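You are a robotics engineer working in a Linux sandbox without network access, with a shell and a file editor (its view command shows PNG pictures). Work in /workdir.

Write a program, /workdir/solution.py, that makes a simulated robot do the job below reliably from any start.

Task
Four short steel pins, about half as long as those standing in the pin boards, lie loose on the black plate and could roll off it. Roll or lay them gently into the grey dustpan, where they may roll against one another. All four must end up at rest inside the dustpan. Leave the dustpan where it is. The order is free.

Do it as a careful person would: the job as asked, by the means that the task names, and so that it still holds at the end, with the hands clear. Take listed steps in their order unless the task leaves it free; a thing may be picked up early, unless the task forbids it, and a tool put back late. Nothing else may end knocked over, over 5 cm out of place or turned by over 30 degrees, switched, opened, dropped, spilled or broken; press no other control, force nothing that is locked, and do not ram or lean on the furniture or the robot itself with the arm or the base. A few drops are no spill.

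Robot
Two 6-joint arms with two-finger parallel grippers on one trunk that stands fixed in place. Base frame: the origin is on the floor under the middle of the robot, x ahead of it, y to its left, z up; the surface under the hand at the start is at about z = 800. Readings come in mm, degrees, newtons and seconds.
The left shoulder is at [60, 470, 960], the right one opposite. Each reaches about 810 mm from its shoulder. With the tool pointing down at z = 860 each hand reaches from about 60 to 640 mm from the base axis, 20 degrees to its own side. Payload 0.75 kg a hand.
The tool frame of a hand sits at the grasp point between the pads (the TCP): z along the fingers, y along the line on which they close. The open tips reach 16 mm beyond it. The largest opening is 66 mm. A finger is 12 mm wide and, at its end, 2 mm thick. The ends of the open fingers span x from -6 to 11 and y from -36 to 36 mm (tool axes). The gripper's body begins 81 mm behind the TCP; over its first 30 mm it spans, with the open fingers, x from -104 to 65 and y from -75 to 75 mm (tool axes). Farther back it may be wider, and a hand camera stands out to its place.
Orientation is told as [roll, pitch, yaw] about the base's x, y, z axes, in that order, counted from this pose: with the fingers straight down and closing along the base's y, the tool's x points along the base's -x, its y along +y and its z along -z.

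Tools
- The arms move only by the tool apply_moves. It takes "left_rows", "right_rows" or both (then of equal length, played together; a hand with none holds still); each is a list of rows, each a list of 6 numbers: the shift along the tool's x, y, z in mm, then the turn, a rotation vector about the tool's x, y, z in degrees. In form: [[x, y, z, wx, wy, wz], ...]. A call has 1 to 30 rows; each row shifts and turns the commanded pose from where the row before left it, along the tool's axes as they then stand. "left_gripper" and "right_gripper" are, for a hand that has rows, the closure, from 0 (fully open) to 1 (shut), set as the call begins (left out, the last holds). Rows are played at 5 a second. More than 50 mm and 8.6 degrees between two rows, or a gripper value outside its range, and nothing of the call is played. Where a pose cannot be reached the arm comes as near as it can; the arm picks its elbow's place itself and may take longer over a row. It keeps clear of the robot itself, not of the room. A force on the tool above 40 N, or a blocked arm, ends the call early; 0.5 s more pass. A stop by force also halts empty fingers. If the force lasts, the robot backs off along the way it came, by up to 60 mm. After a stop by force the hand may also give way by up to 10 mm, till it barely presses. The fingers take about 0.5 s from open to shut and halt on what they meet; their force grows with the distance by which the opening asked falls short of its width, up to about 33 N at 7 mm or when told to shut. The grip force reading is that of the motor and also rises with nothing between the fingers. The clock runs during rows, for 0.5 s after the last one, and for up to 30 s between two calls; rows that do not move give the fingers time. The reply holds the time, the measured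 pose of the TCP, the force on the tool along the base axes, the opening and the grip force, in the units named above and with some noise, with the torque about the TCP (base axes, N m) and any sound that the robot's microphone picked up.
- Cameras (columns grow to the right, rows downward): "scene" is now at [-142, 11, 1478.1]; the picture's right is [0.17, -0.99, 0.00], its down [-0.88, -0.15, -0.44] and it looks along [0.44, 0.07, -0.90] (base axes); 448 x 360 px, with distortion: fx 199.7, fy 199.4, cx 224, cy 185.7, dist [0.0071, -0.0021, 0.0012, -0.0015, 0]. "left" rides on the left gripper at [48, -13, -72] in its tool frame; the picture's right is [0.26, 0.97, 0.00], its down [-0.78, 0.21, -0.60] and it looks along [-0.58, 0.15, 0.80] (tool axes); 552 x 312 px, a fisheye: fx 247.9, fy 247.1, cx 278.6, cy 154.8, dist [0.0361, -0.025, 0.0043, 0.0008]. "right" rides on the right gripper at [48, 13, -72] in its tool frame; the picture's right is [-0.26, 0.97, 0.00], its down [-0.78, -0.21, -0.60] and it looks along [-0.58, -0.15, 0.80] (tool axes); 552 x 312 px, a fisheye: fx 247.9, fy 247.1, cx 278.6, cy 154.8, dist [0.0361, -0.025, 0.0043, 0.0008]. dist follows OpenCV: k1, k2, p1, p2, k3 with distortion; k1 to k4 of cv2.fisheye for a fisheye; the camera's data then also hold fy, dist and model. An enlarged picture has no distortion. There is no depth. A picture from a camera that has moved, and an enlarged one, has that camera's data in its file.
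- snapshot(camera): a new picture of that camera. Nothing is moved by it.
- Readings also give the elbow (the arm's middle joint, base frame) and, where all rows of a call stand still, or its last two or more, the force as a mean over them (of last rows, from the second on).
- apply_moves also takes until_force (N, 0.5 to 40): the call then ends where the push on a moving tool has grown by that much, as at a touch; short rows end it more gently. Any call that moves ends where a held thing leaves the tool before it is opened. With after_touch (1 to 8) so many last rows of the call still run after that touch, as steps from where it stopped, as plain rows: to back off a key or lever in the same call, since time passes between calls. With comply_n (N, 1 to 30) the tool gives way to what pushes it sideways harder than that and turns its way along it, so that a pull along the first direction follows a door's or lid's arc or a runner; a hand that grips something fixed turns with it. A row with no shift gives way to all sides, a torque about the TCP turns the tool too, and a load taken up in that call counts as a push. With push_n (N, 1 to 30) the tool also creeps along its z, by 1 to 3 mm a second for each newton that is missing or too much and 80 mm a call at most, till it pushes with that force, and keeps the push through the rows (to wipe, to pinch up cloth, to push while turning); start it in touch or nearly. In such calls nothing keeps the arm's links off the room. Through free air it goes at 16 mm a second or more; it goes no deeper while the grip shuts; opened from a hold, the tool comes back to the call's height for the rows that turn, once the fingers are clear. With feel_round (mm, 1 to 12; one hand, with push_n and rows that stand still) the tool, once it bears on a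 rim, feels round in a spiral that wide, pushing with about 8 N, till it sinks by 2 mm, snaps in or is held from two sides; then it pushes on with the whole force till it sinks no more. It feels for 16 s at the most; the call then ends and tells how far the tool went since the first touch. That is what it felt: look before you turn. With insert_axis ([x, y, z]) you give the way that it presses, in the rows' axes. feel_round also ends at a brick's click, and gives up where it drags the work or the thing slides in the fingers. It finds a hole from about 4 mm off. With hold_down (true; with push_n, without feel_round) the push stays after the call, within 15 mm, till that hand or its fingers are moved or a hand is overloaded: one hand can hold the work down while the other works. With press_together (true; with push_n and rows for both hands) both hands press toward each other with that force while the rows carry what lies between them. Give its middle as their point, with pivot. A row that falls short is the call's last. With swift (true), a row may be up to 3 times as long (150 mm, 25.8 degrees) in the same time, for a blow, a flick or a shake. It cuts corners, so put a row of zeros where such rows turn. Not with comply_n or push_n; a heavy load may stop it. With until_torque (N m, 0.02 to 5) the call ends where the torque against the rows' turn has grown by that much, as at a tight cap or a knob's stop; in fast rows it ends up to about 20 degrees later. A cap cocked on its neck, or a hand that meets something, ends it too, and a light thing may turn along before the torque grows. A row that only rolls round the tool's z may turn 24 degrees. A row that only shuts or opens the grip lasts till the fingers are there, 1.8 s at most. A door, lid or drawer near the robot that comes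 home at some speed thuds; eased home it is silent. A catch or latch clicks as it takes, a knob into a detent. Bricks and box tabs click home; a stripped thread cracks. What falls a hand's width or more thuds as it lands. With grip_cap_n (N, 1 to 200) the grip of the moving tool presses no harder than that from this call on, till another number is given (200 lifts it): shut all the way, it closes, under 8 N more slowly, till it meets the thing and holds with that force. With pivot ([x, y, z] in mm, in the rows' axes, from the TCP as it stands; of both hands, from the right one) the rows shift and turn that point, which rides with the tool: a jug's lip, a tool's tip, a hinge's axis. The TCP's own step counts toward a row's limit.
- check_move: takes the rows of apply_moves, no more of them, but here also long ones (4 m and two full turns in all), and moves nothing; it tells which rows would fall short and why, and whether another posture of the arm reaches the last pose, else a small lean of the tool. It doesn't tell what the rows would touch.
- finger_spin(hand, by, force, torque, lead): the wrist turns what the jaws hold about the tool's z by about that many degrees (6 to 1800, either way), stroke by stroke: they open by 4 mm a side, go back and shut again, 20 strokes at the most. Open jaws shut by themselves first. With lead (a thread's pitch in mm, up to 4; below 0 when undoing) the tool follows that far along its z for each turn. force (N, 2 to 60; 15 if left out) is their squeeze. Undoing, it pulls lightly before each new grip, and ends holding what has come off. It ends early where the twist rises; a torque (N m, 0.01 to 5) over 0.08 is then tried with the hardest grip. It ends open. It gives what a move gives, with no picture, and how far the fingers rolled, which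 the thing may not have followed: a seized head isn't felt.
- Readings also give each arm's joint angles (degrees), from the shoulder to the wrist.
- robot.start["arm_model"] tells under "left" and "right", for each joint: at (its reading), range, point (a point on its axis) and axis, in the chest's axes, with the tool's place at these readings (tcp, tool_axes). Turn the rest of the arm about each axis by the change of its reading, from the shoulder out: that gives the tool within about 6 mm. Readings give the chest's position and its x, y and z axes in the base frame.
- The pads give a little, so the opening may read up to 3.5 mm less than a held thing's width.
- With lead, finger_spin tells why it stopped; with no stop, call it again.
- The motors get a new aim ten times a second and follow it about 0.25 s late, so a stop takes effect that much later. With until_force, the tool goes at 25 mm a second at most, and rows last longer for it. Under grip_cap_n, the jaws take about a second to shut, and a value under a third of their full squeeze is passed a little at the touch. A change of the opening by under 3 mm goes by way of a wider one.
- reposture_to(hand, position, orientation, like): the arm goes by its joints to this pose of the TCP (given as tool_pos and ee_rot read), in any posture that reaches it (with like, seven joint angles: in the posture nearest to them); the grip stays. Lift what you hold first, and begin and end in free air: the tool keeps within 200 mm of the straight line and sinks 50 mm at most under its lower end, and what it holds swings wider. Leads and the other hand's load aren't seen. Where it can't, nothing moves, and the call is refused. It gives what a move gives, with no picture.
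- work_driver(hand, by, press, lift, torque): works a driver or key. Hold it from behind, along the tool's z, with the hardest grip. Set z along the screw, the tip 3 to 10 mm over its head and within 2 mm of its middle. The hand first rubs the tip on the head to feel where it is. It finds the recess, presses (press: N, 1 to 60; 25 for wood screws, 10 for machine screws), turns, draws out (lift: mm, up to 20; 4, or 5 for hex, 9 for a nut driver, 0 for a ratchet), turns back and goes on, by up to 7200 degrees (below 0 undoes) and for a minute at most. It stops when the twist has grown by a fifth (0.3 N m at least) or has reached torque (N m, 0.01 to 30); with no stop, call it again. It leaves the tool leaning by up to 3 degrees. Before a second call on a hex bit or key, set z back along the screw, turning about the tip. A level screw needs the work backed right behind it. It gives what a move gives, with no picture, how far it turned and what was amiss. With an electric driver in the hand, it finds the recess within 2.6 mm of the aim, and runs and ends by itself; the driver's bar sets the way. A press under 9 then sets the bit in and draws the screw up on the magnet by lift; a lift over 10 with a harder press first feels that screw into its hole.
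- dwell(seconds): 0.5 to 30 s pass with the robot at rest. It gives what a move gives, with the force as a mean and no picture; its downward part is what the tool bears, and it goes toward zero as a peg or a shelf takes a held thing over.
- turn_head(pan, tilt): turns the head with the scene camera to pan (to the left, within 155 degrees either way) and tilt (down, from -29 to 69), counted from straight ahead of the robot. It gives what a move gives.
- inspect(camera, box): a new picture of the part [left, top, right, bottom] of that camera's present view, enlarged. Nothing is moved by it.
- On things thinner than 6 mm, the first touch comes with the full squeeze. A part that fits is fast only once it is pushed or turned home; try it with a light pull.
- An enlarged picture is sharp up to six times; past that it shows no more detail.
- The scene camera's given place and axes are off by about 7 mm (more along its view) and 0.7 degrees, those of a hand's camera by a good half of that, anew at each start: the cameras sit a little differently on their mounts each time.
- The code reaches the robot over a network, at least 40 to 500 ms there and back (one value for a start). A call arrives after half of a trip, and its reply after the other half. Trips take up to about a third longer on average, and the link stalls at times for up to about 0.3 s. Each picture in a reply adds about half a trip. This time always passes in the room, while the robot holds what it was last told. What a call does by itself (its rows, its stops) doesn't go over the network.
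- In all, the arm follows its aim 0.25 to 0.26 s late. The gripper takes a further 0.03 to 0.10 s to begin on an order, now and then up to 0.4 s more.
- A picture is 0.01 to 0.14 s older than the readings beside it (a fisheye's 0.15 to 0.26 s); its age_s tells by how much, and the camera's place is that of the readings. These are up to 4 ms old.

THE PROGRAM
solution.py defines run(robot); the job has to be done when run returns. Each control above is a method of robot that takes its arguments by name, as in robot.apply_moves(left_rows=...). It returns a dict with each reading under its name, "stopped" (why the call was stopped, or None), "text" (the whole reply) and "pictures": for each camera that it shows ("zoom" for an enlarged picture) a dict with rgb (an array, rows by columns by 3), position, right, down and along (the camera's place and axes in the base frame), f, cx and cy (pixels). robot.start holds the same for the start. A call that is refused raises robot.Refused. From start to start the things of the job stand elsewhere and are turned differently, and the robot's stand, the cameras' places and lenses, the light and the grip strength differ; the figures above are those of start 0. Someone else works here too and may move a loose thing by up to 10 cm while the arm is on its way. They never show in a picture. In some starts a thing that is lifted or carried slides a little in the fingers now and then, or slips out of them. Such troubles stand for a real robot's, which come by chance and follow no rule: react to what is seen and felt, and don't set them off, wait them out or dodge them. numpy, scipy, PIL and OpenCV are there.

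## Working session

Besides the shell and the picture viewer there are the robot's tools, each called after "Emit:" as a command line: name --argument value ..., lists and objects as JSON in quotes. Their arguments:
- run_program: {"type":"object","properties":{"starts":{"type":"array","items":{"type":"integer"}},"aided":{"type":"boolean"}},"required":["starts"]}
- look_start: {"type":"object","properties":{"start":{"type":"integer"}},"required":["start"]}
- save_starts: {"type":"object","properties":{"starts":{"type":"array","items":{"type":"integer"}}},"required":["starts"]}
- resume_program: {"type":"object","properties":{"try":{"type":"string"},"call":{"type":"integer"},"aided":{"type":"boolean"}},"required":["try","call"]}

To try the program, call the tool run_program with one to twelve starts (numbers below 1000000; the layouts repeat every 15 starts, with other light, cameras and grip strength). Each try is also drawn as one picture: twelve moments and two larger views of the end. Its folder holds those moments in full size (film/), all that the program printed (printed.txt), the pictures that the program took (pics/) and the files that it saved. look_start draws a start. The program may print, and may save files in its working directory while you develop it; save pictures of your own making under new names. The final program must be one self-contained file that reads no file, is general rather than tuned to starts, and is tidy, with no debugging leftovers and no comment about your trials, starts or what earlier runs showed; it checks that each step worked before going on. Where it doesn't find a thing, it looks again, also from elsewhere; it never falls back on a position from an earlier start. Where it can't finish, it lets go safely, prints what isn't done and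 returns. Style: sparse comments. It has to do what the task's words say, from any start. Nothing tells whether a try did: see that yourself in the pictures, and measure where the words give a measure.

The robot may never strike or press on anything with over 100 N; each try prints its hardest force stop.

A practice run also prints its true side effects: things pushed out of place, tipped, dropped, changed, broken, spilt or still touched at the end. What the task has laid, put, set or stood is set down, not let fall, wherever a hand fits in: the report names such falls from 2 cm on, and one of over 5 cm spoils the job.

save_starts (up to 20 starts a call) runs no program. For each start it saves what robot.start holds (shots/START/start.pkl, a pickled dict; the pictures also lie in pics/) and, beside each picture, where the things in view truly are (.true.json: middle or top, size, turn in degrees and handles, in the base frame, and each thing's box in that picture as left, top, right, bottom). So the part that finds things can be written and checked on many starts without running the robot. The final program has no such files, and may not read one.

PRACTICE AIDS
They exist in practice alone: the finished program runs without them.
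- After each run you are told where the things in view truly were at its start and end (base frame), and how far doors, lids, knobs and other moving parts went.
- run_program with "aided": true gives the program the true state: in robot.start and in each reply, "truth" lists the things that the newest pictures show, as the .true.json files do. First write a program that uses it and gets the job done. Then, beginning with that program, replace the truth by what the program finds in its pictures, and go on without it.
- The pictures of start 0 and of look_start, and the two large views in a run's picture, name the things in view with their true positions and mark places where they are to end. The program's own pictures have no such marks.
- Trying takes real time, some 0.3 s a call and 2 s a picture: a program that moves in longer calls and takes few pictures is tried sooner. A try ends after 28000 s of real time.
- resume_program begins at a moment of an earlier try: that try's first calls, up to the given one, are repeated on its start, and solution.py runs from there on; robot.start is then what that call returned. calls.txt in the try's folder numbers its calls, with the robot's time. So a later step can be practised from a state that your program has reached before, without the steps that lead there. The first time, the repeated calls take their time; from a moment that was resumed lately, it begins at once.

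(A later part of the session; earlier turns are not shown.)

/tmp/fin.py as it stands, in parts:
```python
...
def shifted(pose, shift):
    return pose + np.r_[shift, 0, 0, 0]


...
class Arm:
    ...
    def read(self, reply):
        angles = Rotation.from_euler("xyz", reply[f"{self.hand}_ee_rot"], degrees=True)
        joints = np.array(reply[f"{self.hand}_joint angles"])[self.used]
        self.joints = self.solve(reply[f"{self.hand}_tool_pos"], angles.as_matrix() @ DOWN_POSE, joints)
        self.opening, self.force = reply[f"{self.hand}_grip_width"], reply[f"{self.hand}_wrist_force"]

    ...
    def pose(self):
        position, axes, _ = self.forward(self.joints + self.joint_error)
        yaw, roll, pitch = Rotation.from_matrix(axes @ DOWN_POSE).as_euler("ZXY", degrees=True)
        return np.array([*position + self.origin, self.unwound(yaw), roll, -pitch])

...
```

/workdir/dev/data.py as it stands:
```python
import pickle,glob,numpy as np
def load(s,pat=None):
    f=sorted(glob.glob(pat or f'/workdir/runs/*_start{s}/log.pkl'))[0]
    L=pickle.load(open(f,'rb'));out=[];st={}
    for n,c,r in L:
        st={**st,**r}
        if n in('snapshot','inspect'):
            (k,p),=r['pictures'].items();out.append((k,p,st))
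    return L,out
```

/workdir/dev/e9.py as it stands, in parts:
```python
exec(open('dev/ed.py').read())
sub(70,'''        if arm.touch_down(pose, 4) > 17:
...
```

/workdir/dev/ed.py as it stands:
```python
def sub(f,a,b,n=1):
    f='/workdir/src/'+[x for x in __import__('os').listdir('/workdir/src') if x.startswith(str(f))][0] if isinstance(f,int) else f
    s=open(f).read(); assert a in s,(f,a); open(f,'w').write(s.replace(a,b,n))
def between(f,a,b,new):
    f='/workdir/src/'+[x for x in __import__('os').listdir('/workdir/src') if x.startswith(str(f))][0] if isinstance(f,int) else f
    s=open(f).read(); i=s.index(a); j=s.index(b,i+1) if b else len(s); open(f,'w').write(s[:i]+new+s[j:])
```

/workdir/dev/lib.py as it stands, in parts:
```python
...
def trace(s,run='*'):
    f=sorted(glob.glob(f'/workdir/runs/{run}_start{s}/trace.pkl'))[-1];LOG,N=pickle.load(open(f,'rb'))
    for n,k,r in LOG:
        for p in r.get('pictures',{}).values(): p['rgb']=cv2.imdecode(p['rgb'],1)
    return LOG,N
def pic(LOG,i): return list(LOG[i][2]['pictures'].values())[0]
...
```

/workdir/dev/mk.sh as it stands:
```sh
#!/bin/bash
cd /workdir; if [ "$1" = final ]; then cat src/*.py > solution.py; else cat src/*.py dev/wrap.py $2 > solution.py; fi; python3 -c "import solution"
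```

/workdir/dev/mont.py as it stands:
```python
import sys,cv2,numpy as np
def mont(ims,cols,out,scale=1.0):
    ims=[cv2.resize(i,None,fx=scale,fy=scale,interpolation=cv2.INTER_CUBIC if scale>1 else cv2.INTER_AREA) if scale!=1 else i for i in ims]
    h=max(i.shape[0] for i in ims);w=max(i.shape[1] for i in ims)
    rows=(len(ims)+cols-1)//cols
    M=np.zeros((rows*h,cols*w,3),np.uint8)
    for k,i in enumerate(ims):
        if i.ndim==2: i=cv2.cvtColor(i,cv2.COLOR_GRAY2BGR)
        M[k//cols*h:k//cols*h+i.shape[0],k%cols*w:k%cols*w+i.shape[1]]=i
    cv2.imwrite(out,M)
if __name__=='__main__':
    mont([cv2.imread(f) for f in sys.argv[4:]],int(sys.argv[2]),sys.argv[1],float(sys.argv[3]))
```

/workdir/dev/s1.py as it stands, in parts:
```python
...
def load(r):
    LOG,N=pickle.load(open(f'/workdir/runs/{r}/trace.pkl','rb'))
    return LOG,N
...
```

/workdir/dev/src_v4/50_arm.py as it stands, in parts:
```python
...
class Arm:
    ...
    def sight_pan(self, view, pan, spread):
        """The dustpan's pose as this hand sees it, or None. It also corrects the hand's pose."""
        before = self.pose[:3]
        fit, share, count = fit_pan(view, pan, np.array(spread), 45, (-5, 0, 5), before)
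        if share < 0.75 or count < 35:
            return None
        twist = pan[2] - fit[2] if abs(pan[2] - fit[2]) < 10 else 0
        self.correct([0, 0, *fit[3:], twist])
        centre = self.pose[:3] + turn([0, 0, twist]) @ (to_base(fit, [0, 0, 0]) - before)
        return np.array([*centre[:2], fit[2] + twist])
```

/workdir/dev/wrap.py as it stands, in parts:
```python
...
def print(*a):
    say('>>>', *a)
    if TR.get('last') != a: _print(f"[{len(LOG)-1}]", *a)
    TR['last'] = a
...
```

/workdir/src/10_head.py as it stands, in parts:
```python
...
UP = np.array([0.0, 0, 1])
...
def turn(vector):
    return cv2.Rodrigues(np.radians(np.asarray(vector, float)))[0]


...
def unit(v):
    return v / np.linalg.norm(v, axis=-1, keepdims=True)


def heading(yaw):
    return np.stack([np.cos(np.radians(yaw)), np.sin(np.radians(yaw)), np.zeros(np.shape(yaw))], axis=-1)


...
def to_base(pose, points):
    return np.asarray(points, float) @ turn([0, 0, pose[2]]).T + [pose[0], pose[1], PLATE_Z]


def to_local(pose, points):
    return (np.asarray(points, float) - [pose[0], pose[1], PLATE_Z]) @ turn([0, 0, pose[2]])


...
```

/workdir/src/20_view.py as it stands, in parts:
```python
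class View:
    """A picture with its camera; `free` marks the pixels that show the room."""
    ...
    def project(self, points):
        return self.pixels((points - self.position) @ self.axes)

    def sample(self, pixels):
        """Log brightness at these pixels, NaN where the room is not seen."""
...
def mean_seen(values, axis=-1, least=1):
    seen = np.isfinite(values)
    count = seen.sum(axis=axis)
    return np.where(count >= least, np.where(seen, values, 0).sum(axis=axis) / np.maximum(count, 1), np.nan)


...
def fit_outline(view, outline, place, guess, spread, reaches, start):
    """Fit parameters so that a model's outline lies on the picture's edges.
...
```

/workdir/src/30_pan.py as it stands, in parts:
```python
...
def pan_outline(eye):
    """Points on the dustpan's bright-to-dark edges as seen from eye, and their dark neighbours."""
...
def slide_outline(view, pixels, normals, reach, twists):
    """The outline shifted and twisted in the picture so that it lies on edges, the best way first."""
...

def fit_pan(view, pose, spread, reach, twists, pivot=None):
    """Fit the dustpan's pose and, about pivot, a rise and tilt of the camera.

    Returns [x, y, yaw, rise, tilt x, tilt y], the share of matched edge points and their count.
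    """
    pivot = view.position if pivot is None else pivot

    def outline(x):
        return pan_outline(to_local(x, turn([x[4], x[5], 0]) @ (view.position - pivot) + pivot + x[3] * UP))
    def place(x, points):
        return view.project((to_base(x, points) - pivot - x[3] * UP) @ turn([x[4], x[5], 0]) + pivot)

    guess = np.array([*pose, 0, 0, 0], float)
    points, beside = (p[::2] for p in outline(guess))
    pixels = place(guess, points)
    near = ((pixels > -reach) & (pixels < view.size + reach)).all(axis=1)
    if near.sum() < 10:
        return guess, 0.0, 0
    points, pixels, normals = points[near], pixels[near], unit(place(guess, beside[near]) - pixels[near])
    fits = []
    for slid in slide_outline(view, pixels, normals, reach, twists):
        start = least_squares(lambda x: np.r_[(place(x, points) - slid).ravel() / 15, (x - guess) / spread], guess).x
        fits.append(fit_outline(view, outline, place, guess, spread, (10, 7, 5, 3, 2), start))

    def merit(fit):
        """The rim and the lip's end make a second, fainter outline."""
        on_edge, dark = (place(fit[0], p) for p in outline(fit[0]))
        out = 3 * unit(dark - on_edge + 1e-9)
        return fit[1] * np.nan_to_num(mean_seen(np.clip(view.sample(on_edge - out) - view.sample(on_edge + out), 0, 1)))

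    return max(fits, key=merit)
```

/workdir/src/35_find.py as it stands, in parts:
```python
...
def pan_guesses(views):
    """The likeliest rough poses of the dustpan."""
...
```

```bash
cd /workdir; cat src/70_*.py; cat dev/wrap.py; cat dev/q14.py
```

```text
Sight = namedtuple("Sight", "view pan")
MOST_ROUNDS, MOST_SETBACKS = 26, 7


class Job:
    def __init__(self, robot):
        self.robot = robot
        self.arms = [Arm(robot, hand) for hand in SIDE]
        self.gazes = itertools.cycle([(0, 50), (0, 58), (12, 46), (-12, 46)])
        self.overview = self.empty = self.pan = self.shift = self.area = self.hold = None
        self.loose, self.laid, self.failed = [], [], []
        self.lookouts = {}
        self.all_seen = False
        self.troubles = (Setback, robot.Refused, ValueError)

    def park(self, arm):
        if np.linalg.norm(arm.pose[:3] - arm.rest[:3]) < 40:
            return
        if arm.pose[2] < PLATE_Z + 40:
            arm.move(backed_off(arm.pose, 30), step=8)
        if arm.pose[2] < PLATE_Z + 90:
            arm.move(withdrawn(arm.pose, PLATE_Z + 110 - arm.pose[2]), step=15)
        if arm.pose[2] < PLATE_Z + 90:
            raise Setback(f"the {arm.hand} hand did not rise")
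        arm.move(arm.rest, step=35)

    def zoom(self, centre, width):
        half = np.array([0.5, 0.4]) * width
        middle = np.clip(self.overview.project(np.array(centre)), half, self.overview.size - half)
        edges = [round(edge) for edge in (*(middle - half), *(middle + half))]
        return View(self.robot.inspect(camera="scene", box=edges)["pictures"]["zoom"])

    def survey(self):
        """Find the dustpan and the pins with the head's camera."""
        if self.overview is None:
            pan, tilt = next(self.gazes)
            self.robot.turn_head(pan=pan, tilt=tilt)
            self.overview = View(self.robot.snapshot(camera="scene")["pictures"]["scene"])
        views = [self.zoom([430, y, PLATE_Z], 160) for y in (240, -240)]
        shift = np.zeros(3) if self.shift is None else self.shift
        known = [] if self.pan is None else [self.pan - shift]
        for guess in itertools.chain(known, pan_guesses(views)):
            close = self.zoom(to_base(guess, [0, 0, 0]), 110)
            fit, share, count = fit_pan(close, guess, np.array([30, 30, 10, 8, 0.5, 0.5]), 40, range(-6, 7, 3))
            unmoved = known and np.linalg.norm((fit[:3] - known[0])[:2]) < 15
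            if share > (0.65 if unmoved else 0.8) and count > 100:
                break
        else:
            self.overview = None
            raise Setback("the dustpan is not in sight")
        for view in (*views, close):
            view.position += shift + fit[3] * UP
            view.axes = turn([*fit[4:], 0]) @ view.axes
        self.pan = fit[:3] + shift
        self.empty = self.empty or Sight(close, self.pan)
        self.take_stock(pins_on_plate(chart_plate(views, self.pan), least_seen=0.4)
                        + pins_in_pan(Sight(close, self.pan), self.empty, least_score=0.5))

    def take_stock(self, pins):
        """Sort the pins seen into loose and laid ones. The dustpan's back wall may hide one from the head."""
        pins = distinct(pins)
        for arm in self.lookouts:
            if len(pins) < PIN_COUNT and self.laid:
                pins = distinct(pins + self.look_into_pan(arm))
        self.loose = [pin for pin in pins[:PIN_COUNT] if not well_inside(self.pan, pin)]
        laid = [pin for pin in pins[:PIN_COUNT] if well_inside(self.pan, pin)]
        self.all_seen = len(laid) == PIN_COUNT
        expected = min(len(self.laid), PIN_COUNT - len(self.loose))
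        self.laid = distinct(laid + self.laid[::-1])[:max(len(laid), expected)]

    def look_into_pan(self, arm):
        """The pins that a hand sees from where it once saw the dustpan empty."""
        pose, empty = self.lookouts[arm]
        pose = moved_with(pose, empty.pan, self.pan)
        arm.move(pose, opening=RELEASE_OPENING, step=25)
        arm.settle(pose)
        now = Sight(arm.look(), self.pan)
        self.park(arm)
        return [pin for pin in pins_in_pan(now, empty, least_score=0.33) if well_inside(self.pan, pin)]

    def search(self):
        """Look for pins with the hands' cameras, also where the dustpan hides the plate from the head."""
        nearest = self.area[0][0] - 80 if self.area else 0
        for arm in self.arms:
            for x, y, pitch in ((240, 400, 0), (410, 370, 20), (400, 130, 20), (240, 120, 0)):
                pose = np.array([x, y * SIDE[arm.hand], PLATE_Z + 260, 0, 0, pitch])
                if not self.loose and np.isfinite(arm.strain(pose)):
                    arm.move(pose, opening=FULL_OPENING, step=35)
                    pins = pins_on_plate(chart_plate([arm.look()], self.pan), least_seen=0.75)
                    self.loose = [pin for pin in pins if pin[0] > nearest]
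            self.park(arm)
        if not self.loose:
            self.overview = None
            raise Setback("a pin is not in sight")

    def sight_from_afar(self, arm):
        """Hold the fingertips in front of the dustpan and learn the errors of arm and camera."""
        centre = to_base(self.pan, [0, 0, 180])
        yaw = arm.unwound(bearing(centre - arm.shoulder))
        for pitch, aside in itertools.product((15, 22, 29), (0, 20, -20)):
            back = 175 * np.tan(np.radians(29 + pitch))
            pose = np.r_[centre - back * heading(yaw) + aside * heading(yaw + 90), yaw, 0, pitch]
            if arm.stretch(pose) < LONG_STRETCH:
                arm.move(pose, opening=RELEASE_OPENING, step=40)
                view = arm.picture()
                if arm.find_mount(view):
                    pan = arm.sight_pan(arm.place_camera(view), self.pan, (15, 15, 5, 6, 4, 4))
                    if pan is not None:
                        return pan
        raise Setback(f"the {arm.hand} hand cannot make out the dustpan")

    def hand_shift(self, arm):
        """How far from the head's camera this hand sees the dustpan, if it can from right above it."""
        pan = self.sight_from_afar(arm)
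        lay = easiest_lay(arm, pan, [])
        if lay:
            above = withdrawn(lay.pose, 75)
            arm.move(above, step=20)
            arm.settle(above, 8)
            view = arm.look()
            closer = arm.sight_pan(view, pan, (12, 12, 2, 5, 1.5, 1.5))
            pan = pan if closer is None else closer
            self.lookouts[arm] = arm.pose, Sight(arm.place_camera(view), pan)
        if np.linalg.norm((pan - self.pan)[:2]) > 45:
            raise Setback("the dustpan is no longer where it was")
        return (pan - self.pan) * [1, 1, 0]

    def calibrate(self):
        """Make the head and both hands agree on where the dustpan is."""
        shifts = []
        for arm in self.arms:
            shifts.append(self.hand_shift(arm))
            self.park(arm)
        self.shift = np.mean(shifts, axis=0)
        for arm, shift in zip(self.arms, shifts):
            arm.origin = self.shift - shift

    def pick(self, arm, pin, grasp):
        pose = grasp.pose
        height = ground(self.pan, pin) + PIN_R

        def follow(lengthwise, rise=0):
            """Aim anew by the hand's camera. From close by it cannot judge the pin's length."""
            if in_pan(self.pan, pin):
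                return pin, pose
            seen = refind_pin(arm.look(), pin, height + rise)
            if seen is None:
                raise Setback("the pin is no longer where it was")
            if not lengthwise:
                seen[:2] -= heading(seen[2])[:2] * (heading(seen[2])[:2] @ (seen - pin)[:2])
            return seen, moved_with(pose, pin, seen)

        def aside():
            return abs((arm.pose[:3] - pose[:3]) @ tool_axes(pose)[:, 1])

        arm.move(backed_off(pose, 85), opening=grasp.opening, step=35)
        pin, pose = follow(True)
        for _ in range(4):
            arm.move(backed_off(pose, 32), step=15)
            pin, pose = follow(False)
            if aside() < 2.5:
                break
        # Fingertips that bear on the ground jam as they close: feel for it, then stand just clear.
        arm.move(shifted(pose, 16 * UP), step=5)
        error = arm.touch_down(pose, 7)
        if error > 9:
            raise Setback("the fingers did not come down around the pin")
        for _ in range(4):
            if not 1 < arm.pose[2] - pose[2] - error < 5:
                arm.move(shifted(pose, (error + TIP_GAP) * UP), step=4)
        pin, pose = follow(False, error)
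        if aside() > 9:
            raise Setback("the pin is not between the fingers")
        with suppress(Stopped):
            arm.grip(0)
        if not arm.holding:
            arm.grip(grasp.opening)
            raise Setback("the fingers did not close on the pin")
        self.hold = hold_at(arm.pose, pin, height + error)

    def carry(self, arm, lay):
        heights = terrain(self.pan, self.loose + self.laid)
        route = plan_route(arm, self.hold, arm.pose, shifted(lay.pose, lay.push), heights, self.area[0][0] - 12)
        arm.move(route[0], step=7)
        arm.settle(route[0], 6)
        arm.move(*route[1:], step=16)
        if not arm.holding:
            raise Setback("the pin has left the fingers")

    def lower(self, arm, lay):
        """Lower the pin and roll those behind it back. Returns how far above its pose it comes to rest."""
        entry = shifted(lay.pose, lay.push)
        arm.settle(shifted(entry, (arm.pose[2] - entry[2]) * UP), 4)
        arm.move(shifted(entry, 12 * UP), step=5)
        if lay.push.any():
            arm.move(shifted(entry, 6 * UP), shifted(lay.pose, 6 * UP), step=4, press=True)
        return arm.touch_down(lay.pose, 4)

    def make_room(self, arm, pose, error):
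        """Free a finger that rests on something behind the pin, and come down again at pose."""
        rear = shifted(pose, -FINGER_ROOM * heading(self.pan[2]))
        arm.move(shifted(rear, 4 * UP), step=4, press=True)
        arm.move(shifted(rear, (error + 9) * UP), shifted(pose, (error + 9) * UP), step=5)
        return arm.touch_down(pose, 7)

    def release(self, arm, pose, error):
        """Let go of a pin that has come to rest this far above pose. Returns the pin's pose."""
        if error > 13:
            raise Setback("the pin does not come down")
        # Fingers that still press as they open would drag the dustpan along.
        arm.move(shifted(pose, (error + 4) * UP), step=4)
        pose, hold = arm.pose, self.hold
        if not arm.holding:
            raise Setback("the pin has left the fingers")
        arm.grip(RELEASE_OPENING)
        self.hold = None
        return np.array([*on_tool(pose, hold.centre)[:2], bearing(hold.sign * heading(pose[3]))])

    def lay_in_pan(self, arm):
        lay = plan_lay(arm, self.hold, self.pan, self.laid)
        if lay is None:
            raise Setback("there is no place for the pin within reach")
        self.carry(arm, lay)
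        pose, error = lay.pose, self.lower(arm, lay)
        if error > 2 and lay.spare is not None:
            pose, error = lay.spare, self.make_room(arm, lay.spare, error)
        self.laid.append(self.release(arm, pose, error))

    def set_aside(self, arm, takers):
        lay = plan_set_down(arm, self.hold, self.pan, self.loose + self.laid, self.area, takers)
        if lay is None:
            raise Setback("there is no free spot on the plate within reach")
        self.carry(arm, lay)
        self.release(arm, lay.pose, self.lower(arm, lay))

    def fetch(self):
        """Bring one loose pin into the dustpan, or to where the other hand can take it."""
        if self.area is None:
            x, y, _ = np.transpose(self.loose)
            self.area = (np.median(x) + 5, np.median(x) + 130), (min(y.min(), -200), max(y.max(), 200))
        task = plan_task(self.arms, self.pan, self.loose, self.laid, self.area, self.failed)
        if task is None:
            raise Setback("no pin can be grasped")
        self.loose = [pin for pin in self.loose if pin is not task.pin]
        self.failed.append(task)
        self.pick(task.arm, task.pin, task.grasp)
        self.failed.pop()
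        for tries_left in (2, 1, 0):
            try:
                return self.set_aside(task.arm, [task.taker]) if task.relay else self.lay_in_pan(task.arm)
            except Stopped:
                if not (tries_left and task.arm.holding):
                    raise

    def step(self):
        """One round of looking and acting."""
        for arm in self.arms:
            if arm.holding and self.hold:
                self.set_aside(arm, self.arms)
            self.park(arm)
        self.survey()
        if self.shift is None:
            self.calibrate()
        elif not self.all_seen:
            if not self.loose:
                self.search()
            self.fetch()

    def let_go(self, arm):
        """Lower the held pin right where it is, till it rests on something, and open."""
        drop = round(held_pin(arm.pose, self.hold)[:, 2].min() - PLATE_Z - PIN_R)
        with suppress(Stopped):
            arm.touch_down(shifted(arm.pose, -drop * UP), drop)
        arm.grip(RELEASE_OPENING)

    def give_up(self):
        for arm in self.arms:
            with suppress(*self.troubles):
                if arm.holding and self.hold:
                    self.set_aside(arm, self.arms)
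            with suppress(*self.troubles):
                if arm.holding and self.hold:
                    self.let_go(arm)
                self.park(arm)
        with suppress(*self.troubles):
            self.survey()


def run(robot):
    job = Job(robot)
    setbacks = 0
    for _ in range(MOST_ROUNDS):
        try:
            job.step()
            setbacks = 0
        except job.troubles as trouble:
            print(f"Setback: {trouble}.")
            setbacks += 1
        if job.all_seen or setbacks == MOST_SETBACKS:
            break
    if not job.all_seen:
        job.give_up()
    if job.all_seen:
        print("All four pins lie in the dustpan.")
    elif len(job.laid) == PIN_COUNT:
        print("Not confirmed: four pins were laid, but not all of them show in the dustpan.")
    else:
        print(f"Not done: {PIN_COUNT - len(job.laid)} of the four pins did not get into the dustpan.")


# ---- development wrapper
import pickle, traceback
np.set_printoptions(suppress=True, linewidth=220, precision=1)
_run = run
LOG = []; TR = {}; NOTES = []
class Proxy:
    def __init__(s, r): s.r = r; s.start = r.start; s.Refused = r.Refused; LOG.append(('start', None, r.start)); TR['t'] = 0; TR['truth'] = r.start.get('truth', [])
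    def __getattr__(s, n):
        def f(**k):
            r = getattr(s.r, n)(**k); LOG.append((n, k, r)); TR['t'] = r.get('time', TR['t'])
            if r.get('truth'): TR['truth'] = r['truth']
            return r
        return f
def truth():
    return _truth().replace(' t90', '').replace(' a0)', ')').replace(' a-0)', ')')
def _truth():
    T = TR['truth']; P = [t for t in T if 'top' in t and t['name'] == 'dustpan']
    if not P: return 'no pan'
    pan = np.array([*P[0]['top'][:2], P[0]['yaw']]); out = f'pan{pan}'
    for t in T:
        if t['name'].startswith('short'):
            c = np.array(t['centre']); l = to_local(pan, c)
            out += f" in({l[0]:.0f},{l[1]:.0f},{l[2]:.0f} a{wrap(t['yaw']-pan[2],180):.0f} t{t['tilt']})" if abs(l[0]) < 135 and abs(l[1]) < 125 else f" ({c[0]:.0f},{c[1]:.0f},{l[2]:.0f} a{t['yaw']+90:.0f} t{t['tilt']})"
    return out
_print = print; FILE = []
def say(*a):
    if not FILE: FILE.append(open('trace.txt', 'w'))
    _print(f"[{len(LOG)-1} {TR['t']:.0f}s]", *a, file=FILE[0], flush=True)
def print(*a):
    say('>>>', *a)
    if TR.get('last') != a: _print(f"[{len(LOG)-1}]", *a)
    TR['last'] = a
def hook(obj, name, after):
    f = getattr(obj, name) if not isinstance(obj, dict) else obj[name]
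    def g(*a, **k):
        r = f(*a, **k); after(r, *a, **k); return r
    if isinstance(obj, dict): obj[name] = g
    else: setattr(obj, name, g)
def note(kind, **k): NOTES.append(dict(kind=kind, call=len(LOG) - 1, truth=TR['truth'], **k))
def after_move(r, a, *t, **k):
    F = LOG[-1][2][a.hand + '_wrist_force']; note('move', hand=a.hand, target=t[-1], pose=a.pose, F=F, stretch=a.stretch(a.pose), w=a.opening)
    say('   move', a.hand[0], t[-1], 'err', a.pose - t[-1], f'F{np.linalg.norm(F):.0f} Fz{F[2]:.0f} w{a.opening}', truth() if a.holding and a.pose[2] < 835 else '')
hook(Arm, 'move', after_move)
_play = Arm.play
def play(a, rows, *x, **k):
    try: _play(a, rows, *x, **k)
    except Stopped as e:
        r = LOG[-1][2]; say('   STOP', str(e)[:110], a.pose, 'F', r[a.hand + '_wrist_force'], f'st{a.stretch(a.pose):.0f}', truth()); note('stop', hand=a.hand, pose=a.pose, why=str(e), until=k.get('until_force')); raise
Arm.play = play
hook(Arm, 'grip', lambda r, a, o: (say('   grip', o, a.opening, truth()), note('grip', hand=a.hand, pose=a.pose, o=o, w=a.opening)))
hook(Arm, 'sight_pan', lambda r, a, v, p, s: (say('   sight', r, 'exp', p, 'jerr', a.joint_error), note('sight', hand=a.hand, view=(v.position, v.axes), pan=r)))
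hook(Arm, 'look', lambda r, a: note('look', hand=a.hand, view=(r.position, r.axes), pose=a.pose, w=a.opening, mount=a.mount + a.mount_error))
hook(globals(), 'refind_pin', lambda r, v, p, *_: say('   refind', r, 'exp', p))
hook(globals(), 'plan_task', lambda t, *a: t and say('TASK', t.arm.hand, t.pin, f'cost{t.cost:.0f}', 'relay' if t.relay else '', t.grasp.pose, t.grasp.opening))
hook(Job, 'survey', lambda r, j, *a: (say('SURVEY', j.pan, 'loose', *j.loose, 'laid', *[np.r_[to_local(j.pan, to_base(p, [0, 0, 0]))[:2], wrap(p[2] - j.pan[2] - 90, 180)] for p in j.laid], '\n      truth', truth()), note('survey', pan=j.pan, loose=j.loose, laid=[p.copy() for p in j.laid], shift=j.shift)))
hook(Arm, 'touch_down', lambda r, a, t, h: (say(f'   touch {r:.1f}'), note('touch', r=r, holding=a.holding, hand=a.hand, stretch=a.stretch(a.pose))))
hook(Job, 'pick', lambda r, j, *a: (say('PICKED', j.hold.centre, truth()), note('picked', hold=tuple(j.hold))))
def after_carry(r, j, a, lay):
    q = held_pin(a.pose, j.hold).mean(axis=0); say('CARRIED believed', to_local(j.pan, q), truth()); note('carried', mid=q, pan=j.pan, hand=a.hand, pose=a.pose, stretch=a.stretch(a.pose), hold=tuple(j.hold))
hook(Job, 'carry', after_carry)
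hook(Job, 'make_room', lambda r, j, a, p, e: say(f'ROOM {e:.1f} -> {r:.1f}', truth()))
hook(Job, 'look_into_pan', lambda r, j, a: say('LOOKIN', a.hand, *[round(to_local(j.pan, to_base(p, [0, 0, 0]))[0]) for p in r]))
def run(robot):
    try: _run(Proxy(robot))
    except Exception: traceback.print_exc(); print(traceback.format_exc())
    print('END', truth(), 'maxF', round(max(np.linalg.norm(n['F']) for n in NOTES if n['kind'] == 'move')))
    for n, k, r in LOG:
        for p in r.get('pictures', {}).values(): p['rgb'] = cv2.imencode('.png', p['rgb'])[1]
    pickle.dump((LOG, NOTES), open('trace.pkl', 'wb'))
exec(open('dev/lib.py').read())
import builtins
SEEN=[]
def max(*a,key=None,**k):
    if key is not None and key.__name__=='merit': SEEN[:]=[(f[0][:3],f[1],key(f)) for f in a[0]]
    return builtins.max(*a,key=key,**k) if key else builtins.max(*a,**k)
R=[];t0=time.time()
for f in sorted(glob.glob('/workdir/runs/0[12][0-9]_*/trace.pkl')):
    r=f.split('/')[3]
    if int(r[:3])<14: continue
    L,N=pickle.load(open(f,'rb'));I=[i for i,l in enumerate(L) if l[0]=='inspect'][:3]
    p=dict(pic(L,I[2]));p['rgb']=cv2.imdecode(p['rgb'],1);v=View(p)
    pan=[n for n in N if n['kind']=='survey'][0]['pan'];allf=[]
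    for d in(-30,0,30):
        fit,sh,c=fit_pan(v,pan+d*heading(pan[2]),np.array([30,30,10,8,.5,.5]),40,range(-6,7,3));allf+=SEEN
        if np.linalg.norm(fit[:2]-pan[:2])>15: print('WRONG',r,d,fit[:3]-pan,round(sh,2))
    good=[x for x in allf if np.linalg.norm(x[0][:2]-pan[:2])<15];bad=[x for x in allf if np.linalg.norm(x[0][:2]-pan[:2])>25]
    R.append([100*builtins.max(x[k] for x in s) if s else 0 for k in(1,2) for s in(good,bad)])
R=np.array(R);print(len(R),(time.time()-t0)/len(R)/3,'s/fit; cols: share true, false, merit true, false');print(np.percentile(R,[0,5,50,95,100],axis=0));print('least margins',np.sort(R[:,0]-R[:,1])[:4],np.sort(R[:,2]-R[:,3])[:4])
```

```bash
cd /workdir; cat dev/q13.py; dev/mk.sh; timeout 500 python3 dev/q14.py 2>&1 | tail -20
```

```text
# first-survey fit over every recorded start
exec(open('dev/lib.py').read())
R=[]
for f in sorted(glob.glob('/workdir/runs/0[12][0-9]_*/trace.pkl')):
    r=f.split('/')[3]
    if int(r[:3])<14: continue
    L,N=pickle.load(open(f,'rb'));I=[i for i,l in enumerate(L) if l[0]=='inspect'][:3]
    def V(i):
        p=dict(pic(L,i));p['rgb']=cv2.imdecode(p['rgb'],1);return View(p)
    P=[t for t in L[I[2]][2]['truth'] if t['name']=='dustpan' and 'top' in t][0];pan=np.array([*P['top'][:2],P['yaw']])
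    g=next(pan_guesses([V(I[0]),V(I[1])]));fit,sh,c=fit_pan(V(I[2]),g,np.array([30,30,10,8,.5,.5]),40,range(-6,7,3))
    R.append([np.linalg.norm(g[:2]-pan[:2]),abs(wrap(g[2]-pan[2])),np.linalg.norm(fit[:2]-pan[:2]),abs(wrap(fit[2]-pan[2])),100*sh,c])
    if R[-1][0]>40 or R[-1][2]>25 or sh<.88: print(r,np.array(R[-1]))
print(len(R));print(np.percentile(R,[0,5,50,95,100],axis=0))
WRONG 016_start13 30 [-28.5   4.3   0.2] 0.61
WRONG 020_start136 30 [-33.3   7.9  -0. ] 0.7
WRONG 021_start154 30 [-28.8  -3.8   0.2] 0.69
69 0.18516333091662127 s/fit; cols: share true, false, merit true, false
[[89.5 36.5 75.1 11.8]
 [92.6 39.2 77.1 14.2]
 [98.2 61.3 84.9 30.5]
 [99.5 85.3 89.2 53.4]
 [99.5 86.9 89.6 54.8]]
least margins [12.7 13.1 13.6 14. ] [32.8 34.2 34.3 34.7]
```

```bash
cd /workdir; cat > dev/q15.py <<'E'
exec(open('dev/lib.py').read())
L,N=pickle.load(open('/workdir/runs/018_start117/trace.pkl','rb'));I=[i for i,l in enumerate(L) if l[0]=='inspect'][:3]
def V(i):
    p=dict(pic(L,i));p['rgb']=cv2.imdecode(p['rgb'],1);return View(p)
P=[t for t in L[I[2]][2]['truth'] if t['name']=='dustpan' and 'top' in t][0];pan=np.array([*P['top'][:2],P['yaw']]);print(pan)
for g in pan_guesses([V(I[0]),V(I[1])]):
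    fit,sh,c=fit_pan(V(I[2]),g,np.array([30,30,10,8,.5,.5]),40,range(-6,7,3));print(g,fit,sh,c)
    fit,sh,c=fit_pan(V(I[2]),fit[:3],np.array([30,30,10,8,.5,.5]),40,range(-6,7,3));print('   again',fit,sh,c)
E
python3 dev/q15.py
```

```text
[458. -45.  22.]
[490. -50.  24.] [470.1 -49.3  22.4  -0.2   0.1   0.7] 0.7819148936170213 147
   again [467.5 -40.8  22.1  -7.3   0.6   0.5] 0.925531914893617 174
[ 460. -134.  -54.] [ 472.  -138.4  -58.     6.4    0.    -0.3] 0.25263157894736843 48
   again [ 474.7 -139.5  -58.4    7.3   -0.    -0.4] 0.26842105263157895 51
[412. -26. 102.] [426.8 -38.2  97.7   4.3   0.1  -0.2] 0.2789473684210526 53
   again [427.1 -38.   97.7   4.1   0.1  -0.3] 0.2736842105263158 52
```

```bash
cd /workdir; cat > dev/q16.py <<'E'
exec(open('dev/lib.py').read())
R=[]
for f in sorted(glob.glob('/workdir/runs/0[12][0-9]_*/trace.pkl')):
    r=f.split('/')[3]
    if int(r[:3])<14: continue
    L,N=pickle.load(open(f,'rb'));I=[i for i,l in enumerate(L) if l[0]=='inspect'][:3]
    p=dict(pic(L,I[2]));p['rgb']=cv2.imdecode(p['rgb'],1);v=View(p)
    pan=[n for n in N if n['kind']=='survey'][0]['pan']
    for d in(-40,-30,0,30,40):
        fit=pan+d*heading(pan[2])+[0,0,3]
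        for _ in range(2): fit,sh,c=fit_pan(v,fit[:3],np.array([30,30,10,8,.5,.5]),40,range(-6,7,3))
        e=np.linalg.norm(fit[:2]-pan[:2]);R.append([e,100*sh])
        if e>12 or sh<.85: print('WRONG',r,d,fit[:3]-pan,round(sh,2))
print(np.percentile(R,[0,5,50,95,100],axis=0))
E
timeout 560 python3 dev/q16.py
```

```text
WRONG 014_start4 40 [-33.6  -2.4   0.1] 0.69
WRONG 016_start13 30 [-28.5   4.2   0.2] 0.61
WRONG 016_start13 40 [-28.5   4.3   0.2] 0.61
WRONG 017_start4 40 [-33.4  -2.3   0.1] 0.69
WRONG 020_start136 30 [-33.5   7.9  -0. ] 0.7
WRONG 020_start136 40 [-33.5   7.9  -0. ] 0.7
WRONG 021_start154 30 [-28.8  -4.    0.2] 0.69
WRONG 021_start154 40 [-28.8  -3.8   0.2] 0.69
[[ 0.  60.7]
 [ 0.1 90.4]
 [ 0.4 97.3]
 [ 2.2 99.5]
 [34.4 99.5]]
```

```bash
cd /workdir; cat > dev/q17.py <<'E'
exec(open('dev/lib.py').read())
import builtins
def max(*a,key=None,**k):
    if key is not None and key.__name__=='merit':
        for f in a[0]: print('   ',f[0]-np.r_[pan,0,0,0],round(f[1],2),f[2],round(float(key(f)),2))
    return builtins.max(*a,key=key,**k) if key else builtins.max(*a,**k)
for r in ('016_start13','020_start136'):
    L,N=pickle.load(open(f'/workdir/runs/{r}/trace.pkl','rb'));I=[i for i,l in enumerate(L) if l[0]=='inspect'][:3]
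    p=dict(pic(L,I[2]));p['rgb']=cv2.imdecode(p['rgb'],1);v=View(p)
    pan=[n for n in N if n['kind']=='survey'][0]['pan']
    print(r,pan,v.focal,v.size, v.project(to_base(pan,[0,0,0]))-v.project(to_base(pan,[30,0,0])))
    fit,sh,c=fit_pan(v,pan+30*heading(pan[2]),np.array([30,30,10,8,.5,.5]),40,range(-6,7,3))
E
python3 dev/q17.py; timeout 500 python3 dev/q13.py
```

```text
016_start13 [ 336.5 -116.2  169.9] [977.9 977.9] [448 358] [  3.2 -29.9]
    [-28.5   4.3   0.2  -2.7   0.1   0.2] 0.61 102 0.36
    [-0.1 -0.9 -0.1 -9.4  0.1  0.6] 0.44 76 0.2
    [-28.5   4.3   0.2  -2.7   0.1   0.2] 0.61 103 0.36
    [-28.5   4.3   0.2  -2.7   0.1   0.2] 0.61 102 0.36
    [-28.5   4.3   0.2  -2.7   0.1   0.2] 0.61 102 0.36
    [-28.5   4.3   0.2  -2.7   0.1   0.2] 0.61 102 0.36
020_start136 [398.4   2.6 166.9] [935. 935.] [448 358] [  7.6 -25.7]
    [-33.3   7.9  -0.   -4.8  -0.1   0.3] 0.7 150 0.48
    [ -3.5   1.6   0.1 -12.3   0.1   0.6] 0.57 123 0.32
    [-41.   10.9   0.   -3.4   0.    0.2] 0.45 97 0.23
    [-53.2  14.    0.   -0.5   0.    0. ] 0.44 92 0.21
    [-33.3   7.9  -0.   -4.8  -0.1   0.3] 0.7 150 0.48
    [-33.3   7.9  -0.   -4.8  -0.1   0.3] 0.7 150 0.48
018_start117 [ 32.4   2.   12.8   0.4  78.2 147. ]
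69
[[  1.    0.    1.2   0.   78.2 147. ]
 [  4.5   0.    2.5   0.   92.  171.4]
 [ 14.3   1.    9.8   0.3  98.1 187. ]
 [ 25.3   3.   18.3   0.9  99.5 220. ]
 [ 32.4   3.   23.8   1.1  99.5 227. ]]
```

```bash
cd /workdir; cat dev/ed.py; cp -r src dev/src_v5; python3 - <<'E'
exec(open('dev/ed.py').read())
sub(30,"""    fits = []
    for slid in slide_outline(view, pixels, normals, reach, twists):
        start = least_squares(lambda x: np.r_[(place(x, points) - slid).ravel() / 15, (x - guess) / spread], guess).x
""","""    leeway = spread * np.array([1, 1, 1, 0.05, 1, 1])  # sliding says nothing of the outline's size
    fits = []
    for slid in slide_outline(view, pixels, normals, reach, twists):
        start = least_squares(lambda x: np.r_[(place(x, points) - slid).ravel() / 15, (x - guess) / leeway], guess).x
""")
E
dev/mk.sh; python3 dev/q17.py; (timeout 500 python3 dev/q13.py & timeout 560 python3 dev/q14.py & wait)
```

```text
def sub(f,a,b,n=1):
    f='/workdir/src/'+[x for x in __import__('os').listdir('/workdir/src') if x.startswith(str(f))][0] if isinstance(f,int) else f
    s=open(f).read(); assert a in s,(f,a); open(f,'w').write(s.replace(a,b,n))
def between(f,a,b,new):
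    f='/workdir/src/'+[x for x in __import__('os').listdir('/workdir/src') if x.startswith(str(f))][0] if isinstance(f,int) else f
    s=open(f).read(); i=s.index(a); j=s.index(b,i+1) if b else len(s); open(f,'w').write(s[:i]+new+s[j:])
016_start13 [ 336.5 -116.2  169.9] [977.9 977.9] [448 358] [  3.2 -29.9]
    [-28.5   4.3   0.2  -2.7   0.1   0.2] 0.61 102 0.36
    [-0.1 -0.9 -0.1 -9.4  0.1  0.6] 0.44 76 0.2
    [-28.5   4.3   0.2  -2.7   0.1   0.2] 0.61 103 0.36
    [-28.5   4.3   0.2  -2.7   0.1   0.2] 0.61 103 0.36
    [-28.5   4.3   0.2  -2.7   0.1   0.2] 0.61 103 0.36
    [-28.5   4.3   0.2  -2.7   0.1   0.2] 0.61 103 0.36
020_start136 [398.4   2.6 166.9] [935. 935.] [448 358] [  7.6 -25.7]
    [-33.4   7.9  -0.   -4.8  -0.1   0.3] 0.7 150 0.48
    [ -3.3   1.6   0.1 -12.3   0.1   0.6] 0.56 122 0.31
    [-40.6  10.9   0.   -3.6   0.    0.2] 0.46 98 0.23
    [-53.3  14.    0.   -0.5   0.    0. ] 0.44 92 0.21
    [-33.4   7.8  -0.   -4.9  -0.1   0.3] 0.7 150 0.48
    [-33.4   7.8  -0.   -4.8  -0.1   0.3] 0.7 150 0.48
018_start117 [ 32.4   2.   12.8   0.4  78.2 147. ]
69
[[  1.    0.    1.2   0.   78.2 147. ]
 [  4.5   0.    2.5   0.   91.8 171.4]
 [ 14.3   1.    9.8   0.3  98.1 187. ]
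 [ 25.3   3.   18.4   0.9  99.5 220. ]
 [ 32.4   3.   23.8   1.1  99.5 227. ]]
WRONG 016_start13 30 [-28.5   4.3   0.2] 0.61
WRONG 020_start136 30 [-33.4   7.8  -0. ] 0.7
WRONG 021_start154 30 [-28.8  -3.8   0.2] 0.69
69 0.16327768017128472 s/fit; cols: share true, false, merit true, false
[[90.1 36.5 75.1 11.7]
 [92.6 39.2 77.3 14.2]
 [98.4 64.  84.7 30.8]
 [99.5 85.3 89.3 53.4]
 [99.5 86.9 89.6 54.8]]
least margins [12.7 13.6 13.6 14. ] [32.8 34.2 34.6 34.7]
```

```bash
cd /workdir; cp dev/src_v5/30_pan.py src/; python3 - <<'E'
exec(open('dev/ed.py').read())
between(30,"def fit_pan(",None,'''def fit_pan(view, pose, spread, reach, twists, shifts=(0,), pivot=None):
    """Fit the dustpan's pose, starting from these shifts along it, and a rise and tilt of the camera about pivot.

    Returns [x, y, yaw, rise, tilt x, tilt y], the share of matched edge points and their count.
    """
    pivot = view.position if pivot is None else pivot
    guess = np.array([*pose, 0, 0, 0], float)

    def outline(x):
        return pan_outline(to_local(x, turn([x[4], x[5], 0]) @ (view.position - pivot) + pivot + x[3] * UP))

    def place(x, points):
        return view.project((to_base(x, points) - pivot - x[3] * UP) @ turn([x[4], x[5], 0]) + pivot)

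    def starts(rough):
        points, beside = (p[::2] for p in outline(rough))
        pixels = place(rough, points)
        near = ((pixels > -reach) & (pixels < view.size + reach)).all(axis=1)
        if near.sum() < 10:
            return
        points, pixels, normals = points[near], pixels[near], unit(place(rough, beside[near]) - pixels[near])
        for slid in slide_outline(view, pixels, normals, reach, twists):
            yield least_squares(lambda x: np.r_[(place(x, points) - slid).ravel() / 15, (x - guess) / spread], rough).x

    def merit(fit):
        """The rim and the lip's end make a second, fainter outline."""
        on_edge, dark = (place(fit[0], p) for p in outline(fit[0]))
        out = 3 * unit(dark - on_edge + 1e-9)
        return fit[1] * np.nan_to_num(mean_seen(np.clip(view.sample(on_edge - out) - view.sample(on_edge + out), 0, 1)))

    fits = [fit_outline(view, outline, place, guess, spread, (10, 7, 5, 3, 2), start)
            for shift in shifts for start in starts(shifted(guess, shift * heading(pose[2])))]
    return max(fits, key=merit, default=(guess, 0.0, 0))


''')
sub(50,"45, (-5, 0, 5), before)","45, (-5, 0, 5), pivot=before)")
sub(70,"""            fit, share, count = fit_pan(close, guess, np.array([30, 30, 10, 8, 0.5, 0.5]), 40, range(-6, 7, 3))
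""","""            fit, share, count = fit_pan(close, guess, (30, 30, 10, 8, 0.5, 0.5), 40, range(-6, 7, 3), (0, -22, 22))
""")
sub(50,"fit_pan(view, pan, np.array(spread), 45","fit_pan(view, pan, spread, 45")
E
sed -i 's/range(-6,7,3))/range(-6,7,3),(0,-22,22))/' dev/q13.py dev/q14.py
sed -i 's/for d in(-30,0,30)/for d in(-40,0,40)/' dev/q14.py
dev/mk.sh; awk 'length>120' src/*.py; (timeout 500 python3 dev/q13.py & timeout 560 python3 dev/q14.py & timeout 500 python3 dev/k3.py 2>&1 | tail -8; wait)
```

```text
69
[[  1.    0.    1.2   0.   89.5 166. ]
 [  4.5   0.    2.4   0.   92.6 172.8]
 [ 14.3   1.    9.8   0.3  98.1 187. ]
 [ 25.3   3.   18.2   0.9  99.5 220. ]
 [ 32.4   3.   23.8   1.1  99.5 232. ]]
69 0.9499632920619946 s/fit; cols: share true, false, merit true, false
[[90.1 38.4 75.2 14.1]
 [92.6 48.7 77.3 20.9]
 [98.4 64.  84.8 33.2]
 [99.5 85.3 89.4 53.4]
 [99.5 86.9 90.3 54.8]]
least margins [12.7 13.6 13.6 13.6] [31.  32.8 34.2 34.6]
  share 0.8-0.85: n 11 bad 6 maxerr 93 
  share 0.85-1.1: n 185 bad 22 maxerr 63 
close 340 time 0.37 0.59
  share 0-0.55: n 38 bad 34 maxerr 250 ['105r', '107r', '122r', '127l', '137r', '13l', '13r', '4l', '4r', '6l', '9l']
  share 0.55-0.7: n 25 bad 17 maxerr 165 ['107r', '113l', '119l', '128l', '136l', '137r', '14l', '20l', '23l', '7l']
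  share 0.7-0.8: n 5 bad 3 maxerr 38 ['119l', '122r', '125l', '14l']
  share 0.8-0.85: n 0 bad 0 maxerr 0 
  share 0.85-1.1: n 272 bad 0 maxerr 9 
```

```bash
cd /workdir; cat dev/k3.py; cat dev/lib.py; nproc
```

```text
exec(open('/workdir/dev/s1.py').read().split("if __name__")[0])
from multiprocessing import Pool
import copy,time
class U(pickle.Unpickler):
    def find_class(s,m,n): return View if n=='View' else super().find_class(m,n)
C=U(open('/tmp/calib.pkl','rb')).load()
for c in C: c['view'].size=np.array(c['view'].level.shape[::-1])
def f(a):
    i,k=a; c=C[i]; rng=np.random.default_rng(i*10+k); v=copy.copy(c['view']); far=c['far']
    s=0 if k==0 else 1
    pan=c['pan']+s*rng.normal(0,[7,7,0.5] if far else [4,4,0.3]); T=turn(s*rng.normal(0,1.5 if far else 0.6,3)); v.axes=T@v.axes; v.position=T@(v.position-c['piv'])+c['piv']
    t=time.process_time()
    x,share,count=fit_pan(v,pan,np.array((15,15,5,6,4,4) if far else (12,12,2,5,1.5,1.5)),45,(-5,0,5),c['piv'])
    cen=c['piv']+turn([0,0,pan[2]-x[2]])@(to_base(x,[0,0,0])-c['piv'])
    return i,k,far,share,count,np.linalg.norm(cen[:2]-c['true'][:2]),time.process_time()-t
R=np.array(Pool(2).map(f,[(i,k) for i in range(len(C)) for k in range(5)]))
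for far in (1,0):
    S=R[R[:,2]==far]; print('far' if far else 'close',len(S),'time',S[:,6].mean().round(2),S[:,6].max().round(2))
    for lo,hi in ((0,.55),(.55,.7),(.7,.8),(.8,.85),(.85,1.1)):
        Q=S[(S[:,3]>=lo)&(S[:,3]<hi)]; print(f'  share {lo}-{hi}: n {len(Q)} bad {(Q[:,5]>16).sum()} maxerr {Q[:,5].max(initial=0):.0f}',sorted({C[int(i)]['r'][9:]+C[int(i)]['h'][0] for i in Q[:,0]}) if hi<=.8 else '')
import glob,sys
sys.path.insert(0,'/workdir/dev')
exec(''.join(open(f).read() for f in sorted(glob.glob('/workdir/src/*.py'))))
from mont import mont
from data import *
import time
np.set_printoptions(suppress=True,linewidth=200,precision=1)
def rot_of(rpy): return Rotation.from_euler('xyz',rpy,degrees=True).as_matrix()@DOWN_POSE
def bgr(p): return np.ascontiguousarray(p['rgb'][:,:,::-1])
def dots(im,px,col,S=1):
    for u in px:
        if np.abs(u).max()<3000: cv2.circle(im,tuple(int(round((a+.5)*S-.5)) for a in u),1 if S>1 else 0,col,-1)
def mount_of(start,h):
    m=start['arm_model'][h];R=Rotation.from_matrix(np.array(m['tool_axes']).T).as_matrix();v=View(start['pictures'][h])
    return R.T@(v.position-start[h+'_tool_pos']),R.T@v.axes
def trace(s,run='*'):
    f=sorted(glob.glob(f'/workdir/runs/{run}_start{s}/trace.pkl'))[-1];LOG,N=pickle.load(open(f,'rb'))
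    for n,k,r in LOG:
        for p in r.get('pictures',{}).values(): p['rgb']=cv2.imdecode(p['rgb'],1)
    return LOG,N
def pic(LOG,i): return list(LOG[i][2]['pictures'].values())[0]
def fitsize(im,w=552): return cv2.resize(im,(w,int(im.shape[0]*w/im.shape[1])),interpolation=cv2.INTER_CUBIC)
def look_view(L,n):
    v=View(pic(L,n['call']));v.position,v.axes=n['view']
    sec=finger_sections(np.linspace(TIP_Z,-70,10))
    for side,i in itertools.product((1,-1),range(9)): v.hide(on_tool(n['pose'],finger_corners(n['w'],side,sec[i:i+2])),4)
    return v
2
```

```bash
cd /workdir; sed -i "s/(-5,0,5),c\['piv'\])/(-5,0,5),pivot=c['piv'])/" dev/k3.py; timeout 560 python3 dev/k3.py 2>&1 | tail -12; grep -n "fit_pan(" src/*.py
```

```text
far 370 time 0.15 0.17
  share 0-0.55: n 0 bad 0 maxerr 0 []
  share 0.55-0.7: n 1 bad 1 maxerr 44 ['136l']
  share 0.7-0.8: n 5 bad 0 maxerr 15 ['105l', '13l']
  share 0.8-0.85: n 8 bad 1 maxerr 18 
  share 0.85-1.1: n 356 bad 2 maxerr 26 
close 340 time 0.14 0.16
  share 0-0.55: n 0 bad 0 maxerr 0 []
  share 0.55-0.7: n 0 bad 0 maxerr 0 []
  share 0.7-0.8: n 0 bad 0 maxerr 0 []
  share 0.8-0.85: n 0 bad 0 maxerr 0 
  share 0.85-1.1: n 340 bad 0 maxerr 10 
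src/30_pan.py:60:def fit_pan(view, pose, spread, reach, twists, shifts=(0,), pivot=None):
src/50_arm.py:191:        fit, share, count = fit_pan(view, pan, spread, 45, (-5, 0, 5), pivot=before)
src/70_job.py:44:            fit, share, count = fit_pan(close, guess, (30, 30, 10, 8, 0.5, 0.5), 40, range(-6, 7, 3), (0, -22, 22))
```

```bash
cd /workdir; dev/mk.sh final; awk 'length>120' solution.py; wc -l solution.py; python3 -m pyflakes solution.py 2>&1 | head; grep -n "truth\|open(\|pickle" solution.py; md5sum solution.py
```

```text
1372 solution.py
python3.13: No module named pyflakes
594a6841419497d36a0658c4c2221025  solution.py
```

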